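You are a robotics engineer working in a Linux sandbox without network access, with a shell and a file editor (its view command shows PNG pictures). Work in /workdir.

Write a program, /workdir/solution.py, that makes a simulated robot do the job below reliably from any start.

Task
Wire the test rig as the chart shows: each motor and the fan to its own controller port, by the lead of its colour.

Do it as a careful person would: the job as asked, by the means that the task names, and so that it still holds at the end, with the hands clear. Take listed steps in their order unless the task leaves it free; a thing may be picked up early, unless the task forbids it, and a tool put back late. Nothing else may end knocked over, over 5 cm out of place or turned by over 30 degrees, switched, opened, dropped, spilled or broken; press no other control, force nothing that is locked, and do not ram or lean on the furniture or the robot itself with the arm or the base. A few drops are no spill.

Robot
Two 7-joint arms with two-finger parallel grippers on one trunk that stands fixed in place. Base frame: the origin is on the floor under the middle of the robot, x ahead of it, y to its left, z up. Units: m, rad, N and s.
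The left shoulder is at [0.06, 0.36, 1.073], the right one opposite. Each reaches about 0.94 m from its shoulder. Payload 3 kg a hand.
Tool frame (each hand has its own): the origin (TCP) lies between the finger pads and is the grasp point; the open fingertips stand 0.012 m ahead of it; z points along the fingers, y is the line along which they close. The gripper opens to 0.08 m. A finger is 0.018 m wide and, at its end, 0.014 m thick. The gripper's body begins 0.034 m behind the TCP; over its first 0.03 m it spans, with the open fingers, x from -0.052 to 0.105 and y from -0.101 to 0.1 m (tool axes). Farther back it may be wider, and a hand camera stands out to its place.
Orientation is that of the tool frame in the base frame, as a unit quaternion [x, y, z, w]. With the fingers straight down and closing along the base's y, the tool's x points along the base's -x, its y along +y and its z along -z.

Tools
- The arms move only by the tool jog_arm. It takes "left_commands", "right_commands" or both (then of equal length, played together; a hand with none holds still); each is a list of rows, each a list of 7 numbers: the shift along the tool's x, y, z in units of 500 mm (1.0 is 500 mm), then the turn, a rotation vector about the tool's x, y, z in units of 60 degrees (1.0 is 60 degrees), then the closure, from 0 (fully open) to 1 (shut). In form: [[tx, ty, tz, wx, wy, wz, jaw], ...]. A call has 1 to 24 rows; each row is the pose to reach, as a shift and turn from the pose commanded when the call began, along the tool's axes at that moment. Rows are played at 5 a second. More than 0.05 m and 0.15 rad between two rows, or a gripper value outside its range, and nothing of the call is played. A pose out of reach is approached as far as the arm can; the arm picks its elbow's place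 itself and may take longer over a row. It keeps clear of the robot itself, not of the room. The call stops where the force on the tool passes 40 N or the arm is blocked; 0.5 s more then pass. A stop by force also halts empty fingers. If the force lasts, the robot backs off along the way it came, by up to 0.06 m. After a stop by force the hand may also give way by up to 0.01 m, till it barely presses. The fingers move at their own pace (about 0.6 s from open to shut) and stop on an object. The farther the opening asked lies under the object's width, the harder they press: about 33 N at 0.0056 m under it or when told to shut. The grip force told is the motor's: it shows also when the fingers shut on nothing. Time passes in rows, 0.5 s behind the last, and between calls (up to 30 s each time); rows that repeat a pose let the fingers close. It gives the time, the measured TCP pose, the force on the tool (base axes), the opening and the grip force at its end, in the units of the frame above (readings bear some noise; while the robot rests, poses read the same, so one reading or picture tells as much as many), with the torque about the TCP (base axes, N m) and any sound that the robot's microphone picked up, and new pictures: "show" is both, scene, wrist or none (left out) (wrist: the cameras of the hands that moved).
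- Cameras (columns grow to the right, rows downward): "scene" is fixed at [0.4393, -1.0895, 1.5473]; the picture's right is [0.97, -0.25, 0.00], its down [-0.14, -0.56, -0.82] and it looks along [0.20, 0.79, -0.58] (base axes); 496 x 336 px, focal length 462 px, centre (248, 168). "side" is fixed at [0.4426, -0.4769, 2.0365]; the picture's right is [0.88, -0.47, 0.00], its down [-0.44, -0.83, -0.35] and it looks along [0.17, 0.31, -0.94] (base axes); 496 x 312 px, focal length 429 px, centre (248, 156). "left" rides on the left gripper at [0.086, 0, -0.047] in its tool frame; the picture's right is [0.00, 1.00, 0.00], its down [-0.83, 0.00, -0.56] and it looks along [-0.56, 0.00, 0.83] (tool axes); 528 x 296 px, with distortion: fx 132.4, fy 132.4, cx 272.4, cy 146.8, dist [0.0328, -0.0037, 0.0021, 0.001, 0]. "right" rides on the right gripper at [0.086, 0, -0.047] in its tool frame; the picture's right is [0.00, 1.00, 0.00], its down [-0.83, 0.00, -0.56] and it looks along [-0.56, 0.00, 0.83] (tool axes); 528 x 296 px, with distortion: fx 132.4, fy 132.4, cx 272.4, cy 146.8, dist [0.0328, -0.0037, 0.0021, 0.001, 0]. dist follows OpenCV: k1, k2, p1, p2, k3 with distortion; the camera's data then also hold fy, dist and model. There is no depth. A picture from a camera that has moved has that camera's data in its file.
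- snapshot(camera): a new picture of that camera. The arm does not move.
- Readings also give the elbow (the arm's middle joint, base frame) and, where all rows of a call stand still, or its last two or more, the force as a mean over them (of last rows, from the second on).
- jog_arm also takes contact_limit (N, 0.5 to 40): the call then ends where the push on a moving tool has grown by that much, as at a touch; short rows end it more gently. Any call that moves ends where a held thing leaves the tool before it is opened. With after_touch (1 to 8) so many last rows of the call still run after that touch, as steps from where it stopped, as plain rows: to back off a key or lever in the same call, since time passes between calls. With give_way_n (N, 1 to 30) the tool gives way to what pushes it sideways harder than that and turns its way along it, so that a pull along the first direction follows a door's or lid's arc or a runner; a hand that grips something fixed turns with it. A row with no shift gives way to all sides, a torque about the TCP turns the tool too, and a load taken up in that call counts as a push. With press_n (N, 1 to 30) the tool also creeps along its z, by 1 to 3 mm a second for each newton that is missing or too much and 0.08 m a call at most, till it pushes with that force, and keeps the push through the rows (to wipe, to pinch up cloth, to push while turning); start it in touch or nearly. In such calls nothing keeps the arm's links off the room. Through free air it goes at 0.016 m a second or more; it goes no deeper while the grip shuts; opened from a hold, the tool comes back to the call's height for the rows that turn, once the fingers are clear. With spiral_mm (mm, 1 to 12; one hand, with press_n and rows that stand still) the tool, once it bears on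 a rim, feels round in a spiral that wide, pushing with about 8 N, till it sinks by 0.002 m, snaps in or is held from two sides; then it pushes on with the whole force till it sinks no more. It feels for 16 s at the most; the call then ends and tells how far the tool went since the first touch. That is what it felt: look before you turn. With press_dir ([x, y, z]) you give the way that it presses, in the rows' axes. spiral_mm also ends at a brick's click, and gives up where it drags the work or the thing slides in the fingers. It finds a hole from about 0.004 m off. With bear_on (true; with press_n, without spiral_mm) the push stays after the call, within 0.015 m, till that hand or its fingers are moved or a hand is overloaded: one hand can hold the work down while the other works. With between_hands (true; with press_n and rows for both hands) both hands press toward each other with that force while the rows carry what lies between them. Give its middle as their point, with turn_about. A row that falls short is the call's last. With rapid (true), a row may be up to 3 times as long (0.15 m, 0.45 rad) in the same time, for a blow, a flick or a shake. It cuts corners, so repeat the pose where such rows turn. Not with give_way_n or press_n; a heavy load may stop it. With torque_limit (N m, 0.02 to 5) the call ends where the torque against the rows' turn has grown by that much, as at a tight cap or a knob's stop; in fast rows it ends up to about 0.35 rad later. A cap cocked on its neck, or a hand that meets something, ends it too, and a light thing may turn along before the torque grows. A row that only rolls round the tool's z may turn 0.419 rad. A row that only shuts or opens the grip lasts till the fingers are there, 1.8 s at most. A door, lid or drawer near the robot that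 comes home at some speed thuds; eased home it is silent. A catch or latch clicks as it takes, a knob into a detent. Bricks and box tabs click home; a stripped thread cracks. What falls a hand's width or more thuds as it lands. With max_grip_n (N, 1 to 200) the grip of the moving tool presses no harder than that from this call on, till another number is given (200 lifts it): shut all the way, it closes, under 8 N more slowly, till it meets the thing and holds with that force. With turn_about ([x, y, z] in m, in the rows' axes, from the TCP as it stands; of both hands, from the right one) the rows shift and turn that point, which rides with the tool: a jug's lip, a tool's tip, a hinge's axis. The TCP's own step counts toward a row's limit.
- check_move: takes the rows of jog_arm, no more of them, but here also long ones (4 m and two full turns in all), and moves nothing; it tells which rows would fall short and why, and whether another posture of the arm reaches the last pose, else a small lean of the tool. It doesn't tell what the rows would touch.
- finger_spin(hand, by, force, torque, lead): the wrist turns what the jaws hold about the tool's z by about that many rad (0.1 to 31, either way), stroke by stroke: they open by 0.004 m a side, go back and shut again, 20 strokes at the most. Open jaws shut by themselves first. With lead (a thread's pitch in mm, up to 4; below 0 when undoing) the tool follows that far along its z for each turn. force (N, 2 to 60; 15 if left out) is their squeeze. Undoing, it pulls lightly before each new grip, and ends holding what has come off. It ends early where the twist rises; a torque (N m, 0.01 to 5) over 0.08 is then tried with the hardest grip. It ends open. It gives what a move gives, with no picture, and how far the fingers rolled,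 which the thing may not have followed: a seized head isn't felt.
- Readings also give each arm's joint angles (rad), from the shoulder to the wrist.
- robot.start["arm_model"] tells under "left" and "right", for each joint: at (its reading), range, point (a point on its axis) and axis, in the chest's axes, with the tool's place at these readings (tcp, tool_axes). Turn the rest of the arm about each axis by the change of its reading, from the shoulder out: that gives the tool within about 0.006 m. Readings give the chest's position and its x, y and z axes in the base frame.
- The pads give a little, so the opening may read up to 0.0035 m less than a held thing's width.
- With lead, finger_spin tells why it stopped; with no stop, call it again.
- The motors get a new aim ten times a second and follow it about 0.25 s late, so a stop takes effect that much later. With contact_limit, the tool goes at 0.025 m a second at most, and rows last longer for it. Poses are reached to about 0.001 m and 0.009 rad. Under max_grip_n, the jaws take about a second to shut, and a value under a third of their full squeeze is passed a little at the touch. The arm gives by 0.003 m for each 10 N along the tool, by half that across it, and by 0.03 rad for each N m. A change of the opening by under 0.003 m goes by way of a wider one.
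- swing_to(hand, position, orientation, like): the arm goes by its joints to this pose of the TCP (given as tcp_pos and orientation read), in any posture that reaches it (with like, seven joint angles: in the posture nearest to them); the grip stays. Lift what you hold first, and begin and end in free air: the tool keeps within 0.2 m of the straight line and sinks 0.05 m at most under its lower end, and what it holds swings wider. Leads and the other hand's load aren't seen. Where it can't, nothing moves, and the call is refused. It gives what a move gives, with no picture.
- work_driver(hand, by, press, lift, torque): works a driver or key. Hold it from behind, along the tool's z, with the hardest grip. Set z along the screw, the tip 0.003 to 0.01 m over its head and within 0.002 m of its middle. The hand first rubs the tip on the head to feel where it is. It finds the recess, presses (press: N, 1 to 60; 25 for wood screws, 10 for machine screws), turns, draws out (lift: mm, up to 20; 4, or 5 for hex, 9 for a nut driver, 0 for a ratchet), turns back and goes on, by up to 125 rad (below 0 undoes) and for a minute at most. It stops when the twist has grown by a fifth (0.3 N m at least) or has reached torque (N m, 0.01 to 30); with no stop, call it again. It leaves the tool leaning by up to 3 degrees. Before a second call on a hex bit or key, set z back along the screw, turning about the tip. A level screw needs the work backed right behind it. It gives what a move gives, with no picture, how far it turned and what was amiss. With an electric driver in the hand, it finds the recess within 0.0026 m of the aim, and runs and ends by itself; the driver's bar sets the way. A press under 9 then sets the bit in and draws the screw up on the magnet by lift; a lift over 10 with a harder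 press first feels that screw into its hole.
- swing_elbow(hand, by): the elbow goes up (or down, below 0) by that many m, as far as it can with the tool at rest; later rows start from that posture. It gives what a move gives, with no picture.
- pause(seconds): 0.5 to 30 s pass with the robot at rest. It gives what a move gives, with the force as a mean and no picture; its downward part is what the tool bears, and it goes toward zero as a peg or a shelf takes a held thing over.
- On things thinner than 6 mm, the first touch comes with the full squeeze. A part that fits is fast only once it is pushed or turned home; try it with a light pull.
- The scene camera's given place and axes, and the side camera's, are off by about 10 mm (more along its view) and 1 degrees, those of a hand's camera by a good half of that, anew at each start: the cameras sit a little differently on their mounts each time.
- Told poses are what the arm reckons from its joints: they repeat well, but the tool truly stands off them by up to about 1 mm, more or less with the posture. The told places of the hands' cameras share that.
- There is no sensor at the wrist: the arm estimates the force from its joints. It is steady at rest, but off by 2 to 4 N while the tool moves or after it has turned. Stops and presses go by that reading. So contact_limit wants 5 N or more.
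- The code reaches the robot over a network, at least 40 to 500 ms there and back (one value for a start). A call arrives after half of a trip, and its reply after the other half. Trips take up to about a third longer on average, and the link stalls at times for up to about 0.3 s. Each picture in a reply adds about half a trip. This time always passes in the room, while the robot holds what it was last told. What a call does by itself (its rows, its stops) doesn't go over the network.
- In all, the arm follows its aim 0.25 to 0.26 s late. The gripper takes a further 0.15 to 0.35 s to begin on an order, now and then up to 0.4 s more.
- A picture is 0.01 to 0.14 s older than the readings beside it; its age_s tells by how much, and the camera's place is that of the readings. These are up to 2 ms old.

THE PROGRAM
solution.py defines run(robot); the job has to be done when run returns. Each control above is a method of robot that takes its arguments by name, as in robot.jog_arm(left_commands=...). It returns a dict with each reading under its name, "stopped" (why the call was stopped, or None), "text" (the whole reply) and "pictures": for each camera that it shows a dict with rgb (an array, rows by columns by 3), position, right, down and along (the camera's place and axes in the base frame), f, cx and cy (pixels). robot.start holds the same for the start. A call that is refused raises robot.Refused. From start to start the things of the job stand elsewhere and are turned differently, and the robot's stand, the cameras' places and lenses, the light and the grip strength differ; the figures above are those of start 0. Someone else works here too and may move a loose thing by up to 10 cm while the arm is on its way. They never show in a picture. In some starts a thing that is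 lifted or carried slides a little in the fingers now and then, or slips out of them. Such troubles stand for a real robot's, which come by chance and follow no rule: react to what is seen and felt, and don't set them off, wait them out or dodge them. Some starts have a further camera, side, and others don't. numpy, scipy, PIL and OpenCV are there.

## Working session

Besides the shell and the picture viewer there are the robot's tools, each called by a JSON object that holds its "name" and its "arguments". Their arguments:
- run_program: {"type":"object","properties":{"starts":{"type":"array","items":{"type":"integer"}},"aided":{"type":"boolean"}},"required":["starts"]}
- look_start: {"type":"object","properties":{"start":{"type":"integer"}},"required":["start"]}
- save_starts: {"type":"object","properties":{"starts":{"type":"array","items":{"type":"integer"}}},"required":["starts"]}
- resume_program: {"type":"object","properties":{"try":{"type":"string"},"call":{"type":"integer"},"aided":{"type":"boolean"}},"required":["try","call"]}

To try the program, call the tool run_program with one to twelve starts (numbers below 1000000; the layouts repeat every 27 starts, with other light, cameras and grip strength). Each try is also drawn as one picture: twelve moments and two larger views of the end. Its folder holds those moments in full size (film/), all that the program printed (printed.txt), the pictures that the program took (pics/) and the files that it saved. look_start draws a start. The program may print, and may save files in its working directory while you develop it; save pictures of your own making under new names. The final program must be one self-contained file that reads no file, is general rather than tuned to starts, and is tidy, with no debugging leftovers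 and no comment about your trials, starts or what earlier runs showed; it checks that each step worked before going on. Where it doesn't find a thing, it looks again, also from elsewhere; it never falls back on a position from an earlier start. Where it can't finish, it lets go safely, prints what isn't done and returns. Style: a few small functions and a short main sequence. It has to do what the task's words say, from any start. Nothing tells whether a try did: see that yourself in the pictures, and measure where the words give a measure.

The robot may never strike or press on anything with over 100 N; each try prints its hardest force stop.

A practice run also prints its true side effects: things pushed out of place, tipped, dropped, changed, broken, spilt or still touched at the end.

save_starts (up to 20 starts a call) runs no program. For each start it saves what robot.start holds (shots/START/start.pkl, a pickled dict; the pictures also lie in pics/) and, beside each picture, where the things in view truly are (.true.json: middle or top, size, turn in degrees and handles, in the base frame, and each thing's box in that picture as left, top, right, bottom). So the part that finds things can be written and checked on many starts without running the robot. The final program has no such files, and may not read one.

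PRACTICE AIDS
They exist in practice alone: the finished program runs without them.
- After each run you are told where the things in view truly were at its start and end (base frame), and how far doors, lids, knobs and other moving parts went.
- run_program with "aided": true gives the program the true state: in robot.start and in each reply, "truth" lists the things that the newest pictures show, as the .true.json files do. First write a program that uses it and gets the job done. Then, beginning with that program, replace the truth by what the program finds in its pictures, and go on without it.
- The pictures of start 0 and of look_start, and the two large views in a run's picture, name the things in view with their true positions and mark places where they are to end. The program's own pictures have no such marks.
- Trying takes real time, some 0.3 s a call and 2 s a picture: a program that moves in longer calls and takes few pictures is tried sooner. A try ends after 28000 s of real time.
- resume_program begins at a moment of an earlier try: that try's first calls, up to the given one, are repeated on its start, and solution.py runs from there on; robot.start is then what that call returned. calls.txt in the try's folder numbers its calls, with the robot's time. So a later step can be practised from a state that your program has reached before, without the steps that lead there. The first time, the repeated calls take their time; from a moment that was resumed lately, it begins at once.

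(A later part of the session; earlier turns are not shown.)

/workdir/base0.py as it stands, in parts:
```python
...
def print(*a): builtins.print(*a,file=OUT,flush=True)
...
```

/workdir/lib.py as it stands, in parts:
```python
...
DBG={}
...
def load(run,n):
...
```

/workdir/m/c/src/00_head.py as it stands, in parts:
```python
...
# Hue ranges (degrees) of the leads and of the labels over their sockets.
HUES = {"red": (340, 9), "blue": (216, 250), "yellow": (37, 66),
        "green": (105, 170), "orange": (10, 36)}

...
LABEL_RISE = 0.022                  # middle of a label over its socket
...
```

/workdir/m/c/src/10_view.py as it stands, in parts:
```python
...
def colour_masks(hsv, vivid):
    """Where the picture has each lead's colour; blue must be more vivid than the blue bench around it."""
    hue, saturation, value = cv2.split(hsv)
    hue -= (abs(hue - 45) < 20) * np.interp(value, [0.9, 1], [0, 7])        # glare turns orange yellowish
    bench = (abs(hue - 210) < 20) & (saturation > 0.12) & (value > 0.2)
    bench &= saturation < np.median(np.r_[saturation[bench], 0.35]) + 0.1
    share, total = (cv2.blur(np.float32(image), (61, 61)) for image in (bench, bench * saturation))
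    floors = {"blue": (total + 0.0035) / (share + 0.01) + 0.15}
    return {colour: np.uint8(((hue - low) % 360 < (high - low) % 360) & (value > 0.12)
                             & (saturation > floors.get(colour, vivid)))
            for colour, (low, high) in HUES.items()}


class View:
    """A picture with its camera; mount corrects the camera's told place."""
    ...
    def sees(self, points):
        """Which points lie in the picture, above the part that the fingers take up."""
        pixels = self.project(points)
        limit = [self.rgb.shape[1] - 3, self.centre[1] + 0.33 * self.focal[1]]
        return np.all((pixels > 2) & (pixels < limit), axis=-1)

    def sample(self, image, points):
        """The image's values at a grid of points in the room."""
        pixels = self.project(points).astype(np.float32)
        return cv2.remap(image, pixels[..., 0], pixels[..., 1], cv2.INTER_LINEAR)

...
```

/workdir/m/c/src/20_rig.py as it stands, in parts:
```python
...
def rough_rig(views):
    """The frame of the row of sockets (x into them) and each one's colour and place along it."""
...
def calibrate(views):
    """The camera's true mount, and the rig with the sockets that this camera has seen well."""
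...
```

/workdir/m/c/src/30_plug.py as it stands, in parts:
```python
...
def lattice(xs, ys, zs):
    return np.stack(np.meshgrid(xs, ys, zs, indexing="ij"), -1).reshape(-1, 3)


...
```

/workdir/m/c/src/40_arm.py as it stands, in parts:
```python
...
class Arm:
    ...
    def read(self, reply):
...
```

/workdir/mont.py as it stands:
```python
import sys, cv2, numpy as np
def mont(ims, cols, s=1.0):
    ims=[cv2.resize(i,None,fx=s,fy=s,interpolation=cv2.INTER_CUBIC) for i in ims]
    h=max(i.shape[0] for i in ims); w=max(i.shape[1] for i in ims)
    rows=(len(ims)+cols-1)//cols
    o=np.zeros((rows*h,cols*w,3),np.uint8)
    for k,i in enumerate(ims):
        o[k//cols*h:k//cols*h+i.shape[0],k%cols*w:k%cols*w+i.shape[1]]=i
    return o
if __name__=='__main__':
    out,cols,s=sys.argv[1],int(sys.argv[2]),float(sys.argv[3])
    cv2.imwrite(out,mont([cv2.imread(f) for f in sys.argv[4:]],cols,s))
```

View /workdir/v/a.png

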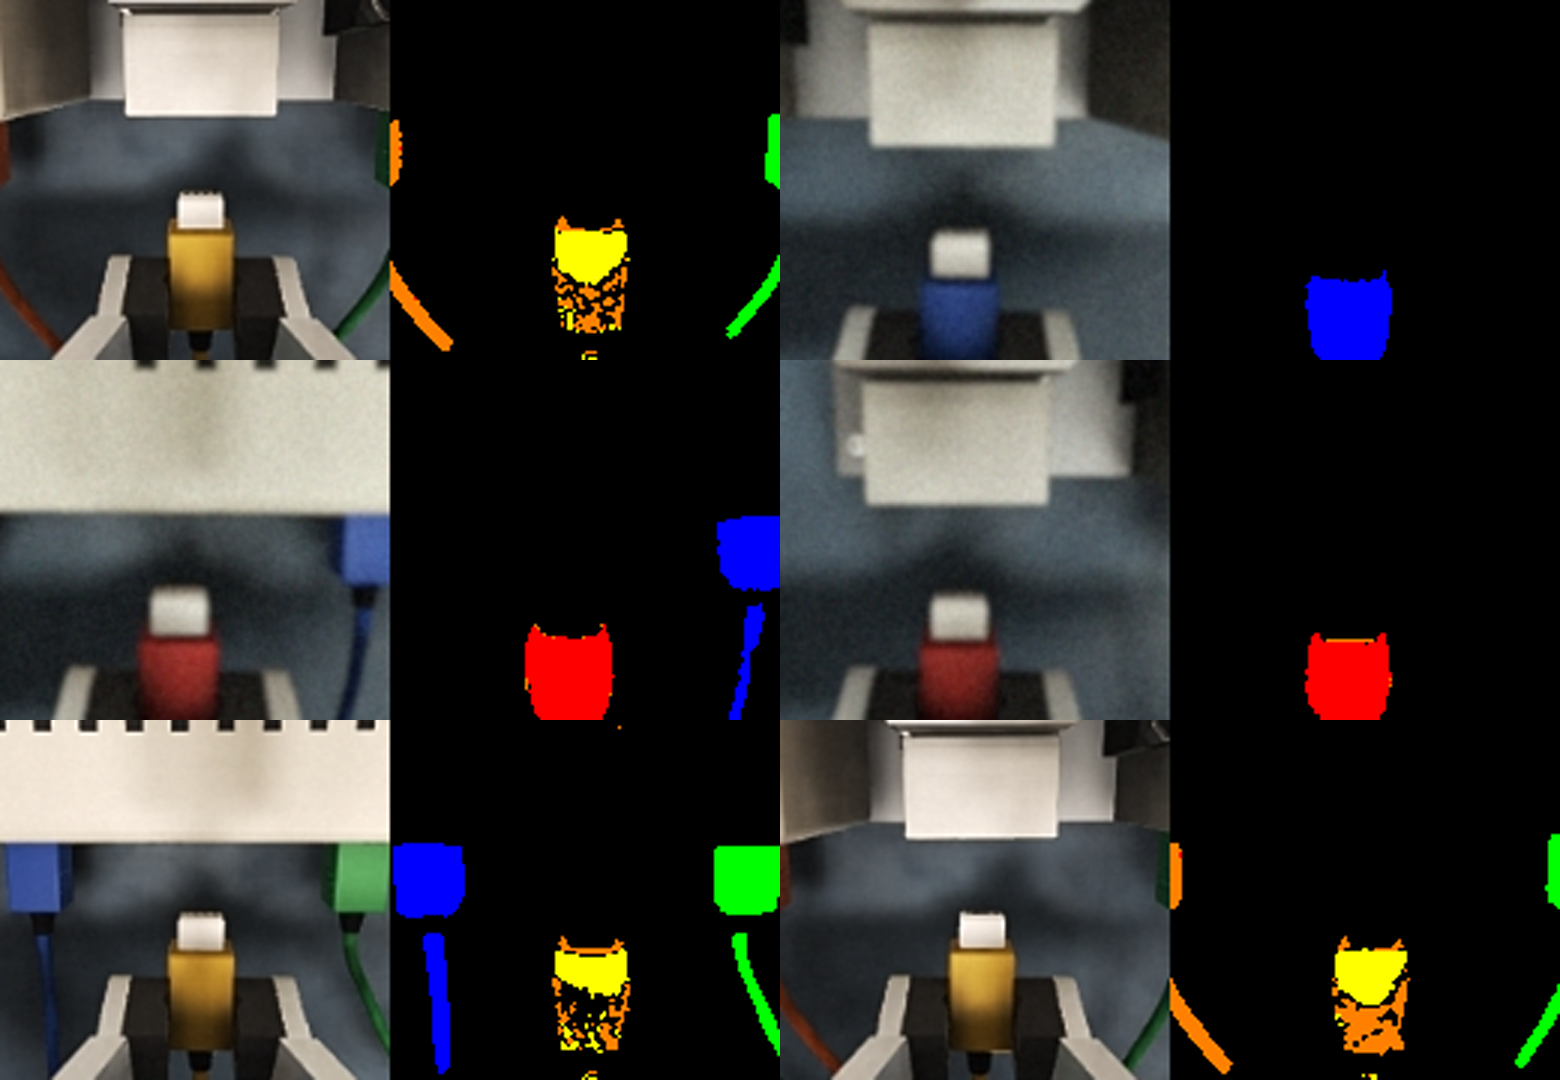

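```bash
cd /workdir && ls runs | tr '\n' ' '; cat t_hue2.py; du -sh runs m; df -h . | tail -1
```

```text
003_start0 004_start0 004_start10 004_start13 004_start8 005_start0 006_start3 007_start0 007_start10 007_start3 007_start7 008_start10 008_start13 008_start7 009_start1 009_start11 009_start13 009_start14 009_start15 009_start19 009_start21 009_start26 009_start3 009_start5 009_start7 009_start9 010_start1 010_start12 010_start14 010_start15 010_start19 010_start2 010_start26 010_start3 010_start4 010_start5 010_start6 010_start9 011_start16 011_start17 011_start18 011_start20 011_start22 011_start23 011_start24 011_start25 011_start34 011_start35 011_start37 011_start38 012_start28 012_start30 012_start41 012_start42 012_start43 012_start50 012_start51 012_start52 012_start53 012_start61 012_start62 012_start65 013_start55 013_start57 013_start68 013_start69 013_start70 013_start77 013_start78 013_start79 013_start80 013_start88 013_start89 013_start92 import pickle,numpy as np,cv2
np.set_printoptions(precision=2,suppress=True,linewidth=220)
R=pickle.load(open('/workdir/hue.pkl','rb'))
Ws=np.array([W[c]/W[c].mean() for H,W,B in R.values() for c in W]);Bs=np.array([B[c]/B[c].mean() for H,W,B in R.values() for c in W])
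print(Ws.mean(0),Ws.std(0),Bs.mean(0),Bs.std(0))
for mode in('none','white','bench'):
  for part in('top','cord'):
    s=mode+' '+part
    for c in ('red','orange','yellow','green','blue'):
        lo=[];hi=[]
        for run,(H,W,B) in R.items():
            for cam in('left','right'):
                if len(H.get((cam,c,part),[]))>5:
                    A=np.array(H[cam,c,part]);g={'none':1,'white':W[cam].mean()/W[cam]*Ws.mean(0),'bench':B[cam].mean()/B[cam]*Bs.mean(0)}[mode]
                    hsv=cv2.cvtColor(np.float32(A*g)[None],cv2.COLOR_RGB2HSV)[0];ok=hsv[:,1]>.4
                    h=(hsv[:,0]+90)%360-90
                    h=(h-(abs(h-45)<20)*np.interp(A.max(1),[.9,1],[0,7]))[ok]
                    if ok.sum()>5:lo.append(np.percentile(h,15));hi.append(np.percentile(h,85))
        s+=f'  {c[0]} %.0f/%.0f..%.0f/%.0f'%(min(lo),np.median(lo),np.median(hi),max(hi))
    print(s)
5.0G	runs
86M	m
/dev/vda        252G  7.2G   75G   9% /
```

```bash
cd /workdir && for s in 57 78 79 88 89 92 68 69 77 80 55; do python sm.py 013_start$s | cut -c1-220; done
```

```text
== 013_start57
[153] L blue 1: ASIDE @0.637 0.141 6° c1.52 e0.36 k0.16 yaw6 cord-30 entry[-3. 35.] STAGE 0.624 0.165 1 w2.4
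[258] L yellow 4: @0.726 0.102 51° c0.40 e0.40 k0.00 yaw28  w15.2 held(4.6 1.3 4°) push 10s(-3.3 0.3 2.2) OK
[311] L blue 3: @0.658 0.049 -64° c0.13 e0.12 k0.01 yaw-64 entry[-18. -9.]  w15.2 held(0.1 0.7 -0°) push 4s(1.4 0.1 0.1) OK
[439] R orange 9: check w15.2 END 11 wall 1005.381537437439 cpu 46.869971462
== 013_start78
[150] R blue 3: ASIDE @0.659 -0.056 -19° c1.00 e0.00 k0.00 yaw-19 STAGE 0.640 -0.039 -3 w15.1
[173] L blue 1: ASIDE @0.690 0.041 -17° c1.00 e0.00 k0.00 yaw-17 STAGE 0.624 0.099 -3 w15.4
[223] L yellow 4: @0.688 0.038 45° w15.4 held(0.7 1.8 1°) top0.33 hcov0.41 NOT IN
[328] R blue 3: @0.645 -0.041 -15° c0.04 e0.00 k0.04 yaw-15  w15.1 held(0.1 1.1 -0°) push 9s(0.3 0.9 0.4) OK
[355] L blue 1: @0.631 0.103 17° c0.12 e0.12 k0.00 yaw17 entry[ 6. -19.]  w15.1 held(0.5 2.1 -0°) push 5s(0.7 0.0 -0.0) OK
[449] R orange 6: check w15.4 tug 0.447
[471] R green 8: check w15.4 tug 0.547
[482] R orange 9: check w15.4 END 13 wall 1123.2663695812225 cpu 49.202079581
== 013_start79
 MISSING {9}
[54] R green 5: @0.684 -0.185 -9° ERR[-3.3 1. 2. 0. 0. 0.3] w15.2 held(2.4 -1.5 -0°) push 5s(2.5 0.8 0.9) OK MISSING {9}
[88] R green 8: @0.674 -0.282 -47° ERR[-2.5 -0.3 2. 0. 0. 0.9] w15.2 held(0.5 -2.2 0°) push 6s(2.2 1.1 2.2) OK MISSING {9}
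[122] R orange 6: @0.751 -0.355 37° z0.7482 up0.0 ERR[-0.2 2.5 2.2 0. 0. 0.7] w15.2 held(1.9 -0.2 0°) push 4s(1.7 1.0 -0.1) OK
[149] R orange 9: @0.758 -0.370 -39° ERR[-2.5 0.7 2. 0. 0. 0.3] c0.40 e0.40 k0.00 yaw-16  w15.2 held(2.3 -2.4 -0°) push 6s(-0.2 1.1 1.1) OK
[176] L blue 1: ASIDE @0.678 0.015 -1° c1.00 e0.00 k0.00 yaw-1 STAGE 0.624 -0.004 0 w15.2
[200] R blue 3: ASIDE @0.670 -0.084 5° ERR[-3.2 1.4 2. 0. 0. 0.2] c1.00 e0.00 k0.00 yaw5 STAGE 0.636 -0.083 1 w15.2
[223] R yellow 7: @0.747 -0.029 -13° ERR[-3.1 0.3 2. 0. 0. 0.1] w15.2 held(2.6 -2.7 1°) push 4s(1.3 0.9 1.1) OK
[250] L yellow 4: @0.737 -0.031 47° c0.40 e0.40 k0.00 yaw24  w15.5 held(2.7 0.2 -0°) push 4s(-0.5 -0.2 0.4) OK
[354] R blue 3: @0.648 -0.087 -61° ERR[-2.4 -2.6 2. 0. 0. 0.7] w15.2 held(1.4 -1.9 -1°) push 4s(4.1 1.5 0.7) OK
[481] R orange 9: check w15.2 END 12 wall 1037.8580589294434 cpu 50.163743587
== 013_start88
[152] R blue 3: ASIDE @0.698 -0.001 11° c1.00 e0.00 k0.00 yaw11 STAGE 0.655 -0.073 2 w15.2
[255] R blue 3: @0.671 -0.082 -53° c0.15 e0.15 k0.00 yaw-53 entry[-15. 20.]  w15.2 held(-2.0 1.4 0°) push 4s(1.8 1.0 0.4) OK
[308] L red 0: @0.753 0.224 41° c0.40 e0.40 k0.00 yaw18  w15.2 held(-1.1 1.3 1°) push 10s(1.2 1.2 0.5) OK
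[434] R orange 9: check w15.2 END 11 wall 942.4457688331604 cpu 46.982394944
== 013_start89
[46] L blue 3: ASIDE @0.668 0.012 4° c1.00 e0.00 k0.00 yaw4 STAGE 0.625 -0.067 0 w15.1
[70] R orange 6: ASIDE @0.732 -0.192 -7° c1.00 e0.00 k0.00 yaw-7 STAGE 0.626 -0.106 -1 w15.1 <85:row 7: touch>
[174] R orange 6: @0.645 -0.109 70° c0.04 e0.00 k0.04 yaw70  w15.1 held(-0.3 -3.8 -14°) push 5s(-0.6 0.2 1.6) OK
[309] R blue 3: @0.627 -0.064 -15° c0.12 e0.12 k0.00 yaw-15 entry[ 5. 19.]  w15.1 held(-0.9 0.1 0°) push 8s(0.2 0.3 0.8) OK
[337] L blue 1: @0.629 0.124 27° cov0.12 c0.26 e0.15 k0.11 yaw27 entry[-22. -11.]  w15.3 held(1.6 0.6 -0°) push 6s(-1.2 0.1 0.3) OK
[398] L blue 3: check w15.3 tug 0.500
[464] R orange 9: check w15.3 END 12 wall 1071.4807770252228 cpu 50.160746124
== 013_start92
[150] L blue 1: ASIDE @0.616 0.145 -3° c1.14 e0.00 k0.14 yaw-3 STAGE 0.639 0.126 0 w15.1
[174] L red 2: ASIDE @0.651 0.206 28° c1.00 e0.00 k0.00 yaw28 STAGE 0.699 0.200 5 w15.4
[197] L red 2: ASIDE @0.698 0.201 14° c1.00 e0.00 k0.00 yaw13 STAGE 0.654 0.080 2 w15.4
[246] L yellow 4: @0.734 0.120 49° c0.40 e0.40 k0.00 yaw26  w15.4 held(4.2 0.4 -0°) push 9s(-2.8 0.3 0.3) OK
[379] L red 0: check w15.1 tug 0.608
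[412] L blue 3: check w15.1 tug 0.412
[479] R orange 9: check w15.1 tug 0.916 END 13 wall 1083.6582317352295 cpu 52.469581159
== 013_start68
[73] L red 0: @0.779 0.255 29° c0.40 e0.40 k0.00 yaw6  w15.0 held(-0.4 0.2 -0°) push 5s(1.1 0.4 0.1) OK
[153] R yellow 7: ASIDE @0.740 -0.088 -6° c1.00 e0.00 k0.00 yaw-6 STAGE 0.624 -0.126 -1 w15.1
[176] R green 5: @0.663 -0.086 4° c0.11 e0.00 k0.11 yaw4  w15.0 held(0.9 0.9 0°) push 10s(1.1 0.3 2.2) OK
[202] R yellow 4: ASIDE @0.700 -0.012 -8° c1.00 e0.00 k0.00 yaw-9 STAGE 0.624 0.125 -1 w15.0
[225] L blue 1: @0.705 0.053 15° c0.19 e0.15 k0.04 yaw15 entry[-24. -6.]  w15.1 held(0.2 0.6 -1°) push 5s(0.7 -0.2 -0.2) OK
[279] L yellow 4: @0.625 0.124 21° c0.29 e0.15 k0.14 yaw21 entry[-23. -9.]  w15.0 held(0.5 0.1 -0°) push 5s(1.1 -1.1 0.6) OK
[333] R green 8: @0.670 -0.185 4° cov0.30 c2.12 e0.42 k0.00 yaw-42 cord-64 PULL[-30. 6.] STAGE 0.714 -0.228 0 w1.9
[357] R green 8: @0.669 -0.228 -39° ERR[-0.4 -1.2 -2.8 -0. -5. 0.1] c1.97 e0.27 k0.00 yaw-39 cord-30 entry[-13. -16.] STAGE 0.684 -0.228 -7 w2.4
[382] R green 8: @0.688 -0.231 -38° z0.7482 up-11.6 c0.77 e0.00 k0.77 yaw-38  w15.4 held(0.9 2.6 -1°) push 5s(0.4 -0.0 -0.8) OK
[508] R orange 9: check w15.1 END 14 wall 1172.779702425003 cpu 55.702279156
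== 013_start69
[72] R green 8: ASIDE @0.656 -0.309 -19° c1.00 e0.00 k0.00 yaw-19 STAGE 0.639 -0.335 -3 w15.2
[95] R green 5: ASIDE @0.689 -0.216 -4° c1.00 e0.00 k0.00 yaw-4 STAGE 0.624 -0.209 0 w15.2
[146] R orange 9: @0.758 -0.372 -40° c0.40 e0.40 k0.00 yaw-17  w15.2 held(1.0 1.1 0°) push 4s(0.1 0.2 0.3) OK
[173] R yellow 4: ASIDE @0.704 -0.048 -3° c1.00 e0.00 k0.00 yaw-3 STAGE 0.714 -0.052 0 w15.2
[196] R yellow 7: ASIDE @0.698 -0.147 -3° c1.00 e0.00 k0.00 yaw-3 STAGE 0.654 -0.134 0 w15.2
[219] R green 8: @0.641 -0.337 -17° c0.08 e0.00 k0.08 yaw-17  w15.1 held(-0.0 0.4 0°) push 4s(1.3 -0.1 0.9) OK
[246] L red 2: ASIDE @0.676 0.052 -37° c1.00 e0.00 k0.00 yaw-37 STAGE 0.623 0.080 -7 w15.1
[296] L red 2: @0.630 0.074 -48° c0.08 e0.00 k0.08 yaw-48  w15.3 held(1.6 0.7 -0°) push 5s(0.9 -0.2 0.4) OK
[323] R blue 3: @0.740 -0.106 -34° c3.91 e1.33 k0.88 yaw-121 cord-170 entry[-17. 10.] STAGE 0.714 -0.087 -6 w2.5
[347] R blue 3: @0.731 -0.099 -34° c2.83 e0.97 k0.16 yaw-105 cord-170 entry[-19. 5.] STAGE 0.714 -0.012 -6 w2.7 <359:row 5: touch>
[398] R yellow 4: @0.702 -0.047 -22° c1.52 e0.61 k0.91 yaw1 entry[-0. 35.]  <408:row 17: touch> dz10.6 TROUBLE something is in the fingers' way
[416] R yellow 7: @0.659 -0.139 -26° c0.13 e0.00 k0.13 yaw-26  w15.2 held(0.1 1.2 0°) push 4s(1.1 0.1 0.4) OK
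[443] R yellow 4: @0.698 -0.026 50° z0.7469 up-6.6 w15.2 held(0.0 0.1 0°) push 11s(1.3 -0.1 3.0) OK
[470] R blue 3: @0.690 -0.071 -40° c0.15 e0.12 k0.03 yaw-40 entry[13. 15.]  w15.2 held(0.4 0.9 -1°) push 4s(1.7 0.2 0.6) OK
[497] L red 0: check w15.2 tug 0.424
[509] L blue 1: check w15.2 tug 0.509
[564] R orange 6: check w15.2 tug 0.547
[597] R orange 9: check w15.2 END 18 wall 1350.3968715667725 cpu 67.425255144
== 013_start77
[73] R orange 6: @0.773 -0.404 -32° c1.98 e0.28 k0.00 yaw-34 cord-50 PULL[-9. 5.] STAGE 0.715 -0.362 -6 w2.9
[151] R yellow 4: ASIDE @0.752 -0.005 3° c1.00 e0.00 k0.00 yaw3 STAGE 0.625 -0.026 0 w15.4
[201] L red 0: @0.731 0.236 52° c0.40 e0.40 k0.00 yaw29  w15.4 held(3.2 0.6 1°) push 4s(-2.1 -0.0 0.4) OK
[227] R blue 3: ASIDE @0.643 -0.110 -6° c1.20 e0.00 k0.20 yaw-6 STAGE 0.640 -0.087 -1 w15.4
[251] L blue 1: @0.669 -0.009 -11° mis0.28 w15.4 held(0.5 1.7 0°) push 4s(0.9 0.0 -0.1) OK
[330] R green 5: @0.684 -0.200 28° cov0.12 c2.11 e0.41 k0.00 yaw33 cord-50 PULL[-47. -27.] STAGE 0.715 -0.166 5 w2.6
[355] R green 5: @0.716 -0.158 20° c0.19 e0.12 k0.07 yaw20 entry[-7. 19.]  w15.4 held(-0.1 1.7 3°) push 4s(0.2 0.2 0.1) OK
[382] R yellow 4: @0.647 -0.013 76° cov0.12 c0.53 e0.15 k0.38 yaw76 entry[ -6. -24.]  w15.4 held(-0.4 -0.5 -0°) push 4s(0.9 0.6 0.5) OK
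[510] R orange 9: check w15.4 END 14 wall 1151.484190940857 cpu 55.532193443
== 013_start80
[98] R orange 6: @0.665 -0.285 -12° c0.12 e0.00 k0.12 yaw-12  w14.9 held(0.8 0.7 0°) push 4s(1.8 1.3 0.7) OK
[151] R yellow 4: ASIDE @0.717 0.005 3° c1.88 e0.00 k0.13 yaw3 STAGE 0.623 -0.018 0 w14.9
[227] R yellow 7: @0.723 -0.096 18° c1.56 e0.00 k1.56 yaw18  w14.9 held(1.4 0.9 -2°) hcov0.06 push 4s(2.0 1.2 0.7) OK
[254] R yellow 4: @0.635 -0.009 64° ERR[-2.5 1.6 -0.1 0. 0. -0.2] c0.11 e0.00 k0.11 yaw64  w15.2 held(2.4 1.5 0°) hcov0.06 push 4s(-0.3 1.2 0.4) OK
[434] R orange 9: check w14.9 END 11 wall 1005.6117374897003 cpu 44.679860822
== 013_start55
[178] R orange 9: @0.728 -0.283 -51° c0.40 e0.40 k0.00 yaw-28  w15.4 held(4.4 0.5 -0°) push 4s(-3.2 -0.1 0.6) OK
[231] L blue 3: @0.748 0.143 15° c0.75 e0.00 k0.00 yaw15  w15.4 held(0.5 1.0 0°) push 8s(1.0 -0.6 1.1) OK
[284] L red 2: @0.642 0.154 -49° cov0.10 c0.64 e0.15 k0.49 yaw-49 entry[-16. 19.]  w15.4 held(0.7 0.9 -1°) push 4s(1.4 -0.4 0.3) OK
[412] R orange 9: check w15.4 tug 0.412 END 10 wall 896.9916834831238 cpu 42.107082477
```

```bash
cd /workdir && cat > t_hue3.py <<'E'
import pickle,glob,numpy as np,cv2,re
out={}
for d in sorted(glob.glob('runs/009_*')+glob.glob('runs/01*')):
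    try: L=pickle.load(open(d+'/log.pkl','rb'))
    except Exception as e: continue
    txt=open(d+'/out.txt').read()
    m=re.search(r'\[(\d+)\] LOOK',txt)
    if not m: continue
    n0=int(m.group(1))
    inhand={};col=None
    for l in txt.split('\n'):
        s=re.match(r'\[(\d+)\] STEP \w+ (\w+)',l)
        if s: col=s.group(2)
        s=re.match(r'\[(\d+)\]\s+in hand',l)
        if s: inhand[int(s.group(1))]=col
    for cam in('left','right'):
        sv=[L[k]['pictures'][cam]['rgb'] for k in range(0,n0+1) if cam in L[k].get('pictures',{})]
        ih=[(c,L[k]['pictures'][cam]['rgb'][140:230,235:310]) for k,c in inhand.items() if cam in L[k].get('pictures',{})]
        out[d[5:],cam]=(sv[:11],ih)
pickle.dump(out,open('hue3.pkl','wb'));print(len(out))
E
time python t_hue3.py
cat > t_hue4.py <<'E'
import pickle,numpy as np,cv2
D=pickle.load(open('hue3.pkl','rb'))
rows=[]
for key,(sv,ih) in D.items():
    H=[]
    for rgb in sv[1:]:
        hsv=cv2.cvtColor(cv2.GaussianBlur(np.float32(rgb)/255,(0,0),.6),cv2.COLOR_RGB2HSV)
        ok=(hsv[...,1]>.5)&(hsv[...,2]>.12)&(hsv[...,2]<.9)
        H.append((hsv[...,0][ok]+30)%360)
    h=np.histogram(np.concatenate(H),bins=np.arange(0,100.1,.5))[0].astype(float)
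    H=[]
    for c,rgb in ih:
        hsv=cv2.cvtColor(cv2.GaussianBlur(np.float32(rgb)/255,(0,0),.6),cv2.COLOR_RGB2HSV)
        ok=(hsv[...,1]>.5)&(hsv[...,2]>.12)
        H.append((hsv[...,0][ok]+30)%360)
    h2=np.histogram(np.concatenate(H+[[]]),bins=np.arange(0,100.1,.5))[0].astype(float)
    y=np.convolve(h,np.ones(7),'same')[126:].argmax()
    rows.append((y,key,h,h2))
rows.sort(key=lambda r:r[0])
im=np.zeros((len(rows)*8+20,1400,3),np.uint8)
for i,(y,key,h,h2) in enumerate(rows):
    im[i*8:i*8+7,:1200,1]=np.repeat(np.clip(np.sqrt(h/h.max())*255,0,255),6)
    im[i*8+4:i*8+7,:1200,2]=np.repeat(np.clip(np.sqrt(h2/(h2.max()+1))*255,0,255),6)
    cv2.putText(im,key[0]+key[1][0],(1205+(i%2)*95,i*8+8),0,.35,(255,255,255))
for h in range(-30,70,10): cv2.putText(im,str(h),((h+30)*12,len(im)-5),0,.5,(255,255,255));im[:,(h+30)*12,0]=255
cv2.imwrite('v/a.png',im)
E
python t_hue4.py
```

```text
118
real	0m4.292s
user	0m2.334s
sys	0m1.931s
```

View /workdir/v/a.png

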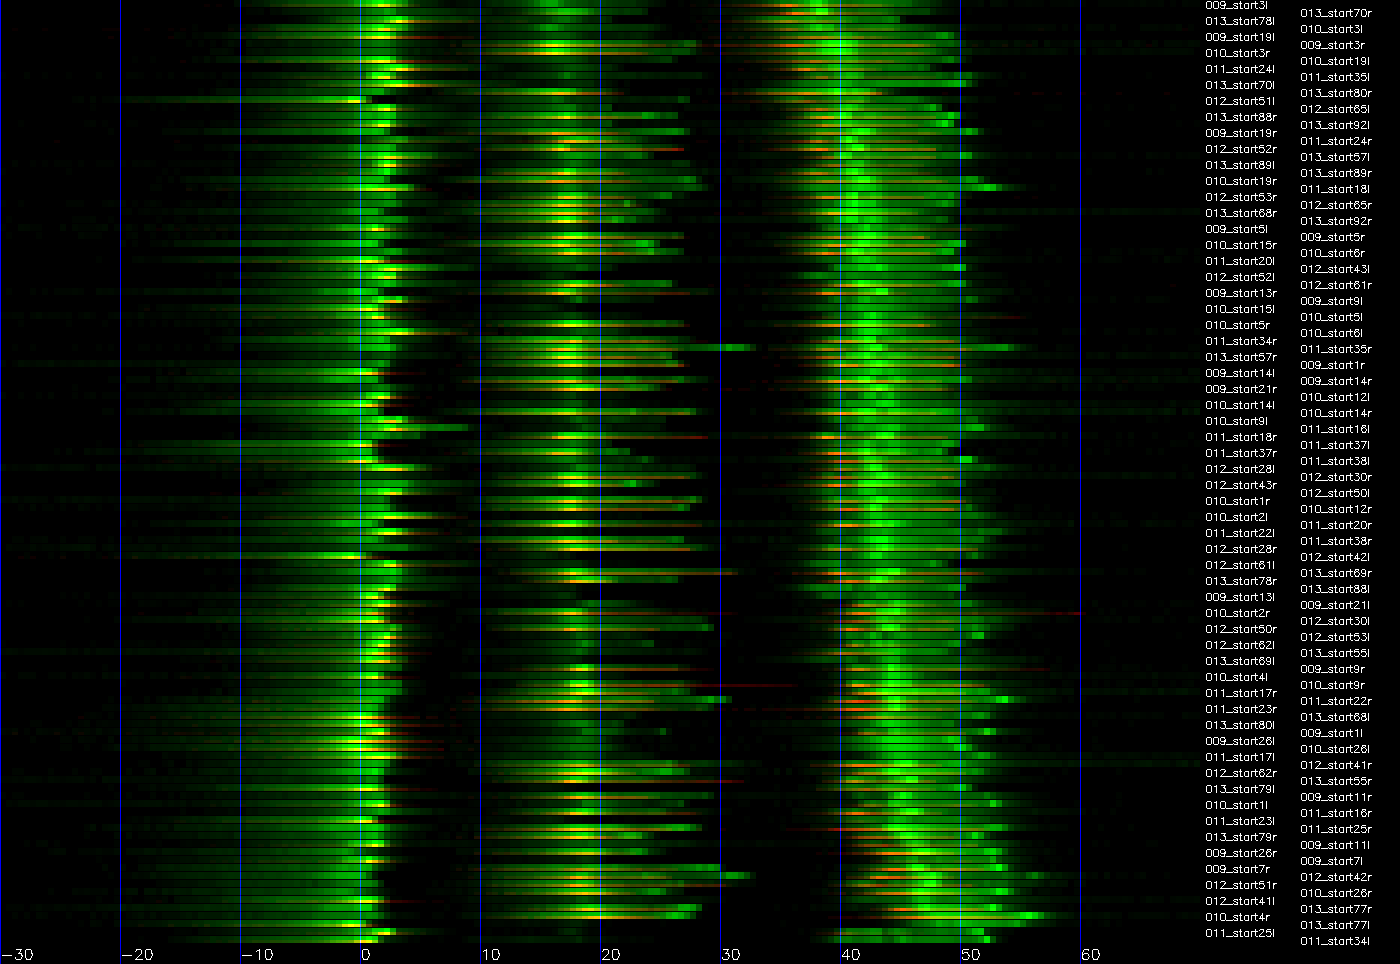

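```bash
cd /workdir && cat > t_hue5.py <<'E'
import pickle,numpy as np,cv2
D=pickle.load(open('hue3.pkl','rb'))
ims=[]
for lo,hi in((.35,.5),(.5,1.1)):
  M=[]
  for key,(sv,ih) in D.items():
    P=[]
    for rgb in sv[1:]+[r for c,r in ih]*3:
        hsv=cv2.cvtColor(cv2.GaussianBlur(np.float32(rgb)/255,(0,0),.6),cv2.COLOR_RGB2HSV)
        ok=(hsv[...,1]>lo)&(hsv[...,1]<=hi)&(hsv[...,2]>.1)
        P.append(hsv[ok])
    P=np.concatenate(P)
    h=np.histogram2d(P[:,2],(P[:,0]+30)%360,bins=[np.linspace(0,1.0001,51),np.arange(0,100.1,1)])[0]
    M.append(h)
  M=np.array(M)
  im=np.dstack([0*M[0],np.log1p(M.mean(0))*45,np.log1p(M.max(0))*35]).clip(0,255).astype(np.uint8)
  im=cv2.resize(im,(1200,500),interpolation=0)
  for h in range(-30,70,10): cv2.putText(im,str(h),((h+30)*12,15),0,.5,(255,255,255));im[:,(h+30)*12,0]=255
  for v in range(1,10): cv2.putText(im,str(v/10),(0,v*50),0,.5,(255,255,255));im[v*50,:,0]=255
  ims.append(im)
cv2.imwrite('v/a.png',np.vstack(ims))
E
python t_hue5.py
```

```text
(no output)
```

View /workdir/v/a.png

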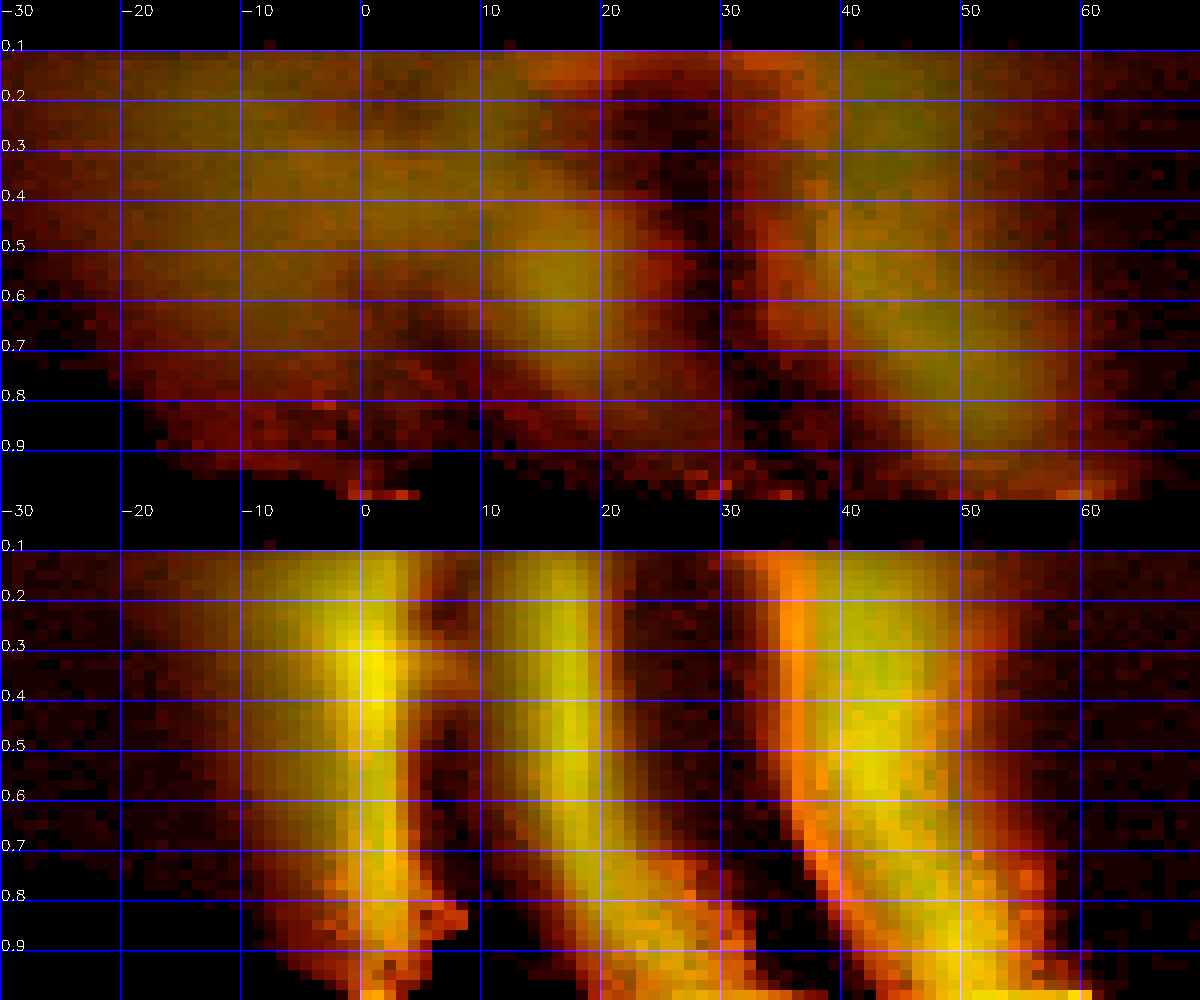

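```bash
cd /workdir && cp -r src src_v5 && cat > t_cal2.py <<'E'
from lib import *
import re,os
from multiprocessing import Pool
if not os.path.exists('surv2.pkl'):
    S={}
    for d in sorted(glob.glob('runs/009_*')+glob.glob('runs/01*')):
        L=pickle.load(open(d+'/log.pkl','rb'));txt=open(d+'/out.txt').read()
        m=re.search(r'\[(\d+)\] right mount',txt)
        if not m: continue
        n0=int(m.group(1));st=d.split('start')[1]
        T=[t for k in range(len(L)-12,len(L)) for t in L[k].get('truth',[]) if 'plug' in t['name']]
        for cam in('left','right'): S[st,cam]=([L[k]['pictures'][cam] for k in range(n0+1) if cam in L[k].get('pictures',{})],T,L[0]['truth'])
    pickle.dump(S,open('surv2.pkl','wb'))
S=pickle.load(open('surv2.pkl','rb'))
def one(key):
    P,T,T0=S[key];views=[View(p) for p in P]
    try:
        r0=rough_rig(views[1:3]);m,rig=calibrate(views)
    except Trouble as e: return key,None
    return key,(''.join(c[0] for c in r0.colours),''.join(c[0] for c in rig.colours),DBG['sight'],m,np.array([s.p for s in rig.seats]),DBG['res'])
if __name__=='__main__':
    with Pool(2) as p: R=dict(p.map(one,list(S)))
    pickle.dump(R,open(sys.argv[1],'wb'))
E
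time OMP_NUM_THREADS=1 python t_cal2.py calA.pkl
python - <<'E'
import re
p='/workdir/src/10_view.py';s=open(p).read()
s=s.replace('''    hue -= (abs(hue - 45) < 20) * np.interp(value, [0.9, 1], [0, 7])        # glare turns orange yellowish
''','''    hue /= 1 + (hue < 66) * np.interp(value, [0.5, 0.97, 1], [0, 0.42, 0.55])    # light turns warm hues yellower
''')
open(p,'w').write(s)
p='/workdir/src/00_head.py';s=open(p).read()
s=s.replace('''HUES = {"red": (340, 9), "blue": (216, 250), "yellow": (37, 66),
        "green": (105, 170), "orange": (10, 36)}''','''HUES = {"red": (340, 8), "blue": (216, 250), "yellow": (27.5, 66), "green": (105, 170), "orange": (8.5, 27)}''')
open(p,'w').write(s)
E
time OMP_NUM_THREADS=1 python t_cal2.py calB.pkl
python - <<'E'
import pickle,numpy as np
np.set_printoptions(precision=2,suppress=True,linewidth=200)
A=pickle.load(open('/workdir/calA.pkl','rb'));B=pickle.load(open('/workdir/calB.pkl','rb'))
print(len(A),sum(a[2].sum() for a in A.values() if a),sum(a[2].sum() for a in B.values() if a))
for k in A:
    a,b=A[k],B[k]
    if a is None or b is None or a[:2]!=b[:2] or abs(a[4]-b[4]).max()>.0006: print(k,a and a[:3],b and b[:3], a and b and a[1]==b[1] and abs(a[4]-b[4]).max(0)*1e3)
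z={k:(b[4][0,2]-.77)*1e3 for k,b in B.items() if b};print(np.std(list(z.values())),sorted([(round(v,1),k) for k,v in z.items() if abs(v)>.9]))
E
```

```text
Still running in the background as job /tmp/bash_jobs.1000/066409a0ba2d (pid 7709).
real	4m57.427s
user	9m34.985s
sys	0m1.330s
```

```bash
cat /tmp/bash_jobs.1000/066409a0ba2d/stdout | cut -c1-260; cd /workdir; grep mount runs/013_start79/out.txt; grep -h tug runs/013_start92/out.txt | tail -10
```

```text
104 8849 8849
('16', 'left') ('rbrbygoy', 'rbrbygo', array([12, 13, 14, 12,  8,  5,  4,  0])) ('rbyrbygoy', 'rbrbygo', array([12, 13,  0, 14, 12,  8,  5,  4,  0])) [0.01 0.01 0.  ]
('24', 'left') ('rbyrbygoy', 'rbrbygoy', array([12, 13,  0, 14, 12, 11,  7,  6,  4])) ('rbrbygoy', 'rbrbygoy', array([12, 13, 14, 12, 11,  7,  6,  4])) [0.04 0.02 0.01]
('28', 'right') ('brbygoygo', 'brbygoygo', array([ 5,  7,  7, 12, 13, 14, 14, 11, 12])) ('bobygoygo', 'brbygoygo', array([ 5,  7,  7, 12, 13, 14, 14, 11, 12])) [0. 0. 0.]
('61', 'right') ('rbrbygoygo', 'rbbygoygo', array([ 5,  5,  0, 10, 11, 11, 11,  9,  9,  6])) ('rbrbygoygo', 'rbrbygoygo', array([ 5,  5,  7, 10, 11, 11, 11,  9,  9,  6])) False
('57', 'left') ('rborbgoygo', 'rbrbygoyg', array([11, 12,  0, 11, 12, 13, 11, 10,  7,  6,  3])) ('rbrbgoygo', 'rbrbygoyg', array([11, 12, 11, 12, 13, 11, 10,  7,  6,  3])) [0.   0.02 0.01]
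('70', 'left') ('rbrbygoy', 'rbrbygo', array([12, 12, 14, 12, 10,  6,  5,  0])) ('rbbygoy', 'rbrbygo', array([11, 12, 14, 12, 10,  6,  5,  0])) [0.01 0.04 0.03]
('78', 'left') ('rbrbygoy', 'rbrbygo', array([12, 13, 14, 12, 12,  7,  7,  3])) ('rbobygo', 'rbobygo', array([13,  0, 13, 15, 12, 12,  7,  7,  3])) False
('88', 'right') ('rbrbygoygo', 'rbrbygoygo', array([ 4,  5,  9, 11, 13, 11, 10, 11, 10,  9])) ('rbrbygoygo', 'rrbygoygo', array([ 4,  0,  9, 11, 13, 11, 10, 11, 10,  9])) False
('89', 'left') ('rbrbog', 'rbrbygoy', array([13, 14, 15, 13, 10,  7,  6,  4])) ('rbrbygo', 'rbrbygoy', array([13, 14, 15, 13, 10,  7,  6,  4])) [0.01 0.01 0.01]
0.4662882617072418 [(np.float64(-1.6), ('37', 'right')), (np.float64(-1.5), ('15', 'right')), (np.float64(-1.5), ('23', 'right')), (np.float64(-1.5), ('61', 'right')), (np.float64(-1.4), ('12', 'right')), (np.float64(-1.3), ('7', 'right')), (np.float64(-1.2), 
[23] left mount [-3.066 -6.159  3.79   1.797  1.858  8.854] rig [ 0.794 -0.032  0.769] -0.0005395505112730436 [14 15 15 11  8  7  6] [ 0.159  0.089  0.02  -0.027 -0.075 -0.123 -0.171]
[42] right mount [ 4.257  7.554 -6.404 -0.721  3.748 -1.211] rig [ 0.791 -0.168  0.771] 0.0075214971748829886 [ 6  6 10 11 12 13 12 11 11 10] [ 0.158  0.089  0.021 -0.027 -0.074 -0.122 -0.17  -0.239 -0.304 -0.369]
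[385]    tug 0.6082762530298644 [ 8.7 -0.1  0.4]
[396]    tug 0.09999999999998899 [ 7.  -2.   0.2]
[407]    tug 0.09999999999998899 [ 6.4 -1.  -0.4]
[418]    tug 0.412310562561724 [ 7.9 -1.8 -0.3]
[429]    tug 0.14142135623729393 [ 5.8 -0.1 -0.5]
[440]    tug 0.09999999999998899 [ 7.5 -0.8 -0.7]
[451]    tug 0.0 [6.6 3.4 2.5]
[463]    tug 0.14142135623729393 [ 7.4  2.1 -2. ]
[474]    tug 0.09999999999998899 [ 7.1 -0.6  1.9]
[485]    tug 0.9165151389911701 [10.5 -1.2  1.5]
```

```bash
cd /workdir && cat > t_lab.py <<'E'
from lib import *
S=pickle.load(open('surv2.pkl','rb'));A=pickle.load(open('calA.pkl','rb'))
rows=[]
for key,(P,T,_) in S.items():
    _,cols,_,m,seats,_=A[key]
    for p in P[1:]:
        v=View(p,m)
        white = np.median(np.r_[v.rgb[(v.hsv[..., 1] < 0.17) & (v.hsv[..., 2] > 0.5)], [[1, 1, 1]]], 0)
        for c,s in zip(cols,seats):
            g=s+[.0125,0,LABEL_RISE]+lattice([0],[-.01,-.009,.009,.01],[-.004,0,.004])
            r=s+[.0125,0,LABEL_RISE]+lattice([0],[-.01,-.005,.005,.01],[-.012,-.014])
            if v.sees(g).all() and abs(v.camera.p[1]-s[1])<.2:
                rows.append((key,c,np.median(v.sample(v.rgb,g[None])[0],0),white,np.median(v.sample(v.rgb,r[None])[0],0)))
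pickle.dump(rows,open('lab.pkl','wb'))
E
python t_lab.py; cat > t_lab2.py <<'E'
import pickle,numpy as np,cv2
R=pickle.load(open('lab.pkl','rb'));ims=[]
for mode in range(3):
    im=np.zeros((330,1200,3),np.uint8)
    for key,c,rgb,w,ring in R:
        if c not in 'roy': continue
        x=rgb*[1,w.mean()/w,ring.mean()/ring][mode]
        h,s,v=cv2.cvtColor(np.float32([[x]]),cv2.COLOR_RGB2HSV)[0,0]
        if s>.24: cv2.circle(im,(int((h+30)%360*12),int(v*300)),3 if key==('78','left') else 1,dict(r=(0,0,255),o=(0,140,255),y=(0,255,255))[c],1)
    for h in range(-30,70,10): cv2.putText(im,str(h),((h+30)*12,15),0,.5,(255,255,255));im[:,(h+30)*12,0]=255
    for v in range(1,10): cv2.putText(im,str(v/10),(0,v*30),0,.4,(255,255,255));im[v*30,:,0]=255
    ims.append(im)
cv2.imwrite('v/a.png',np.vstack(ims))
E
python t_lab2.py
```

```text
(no output)
```

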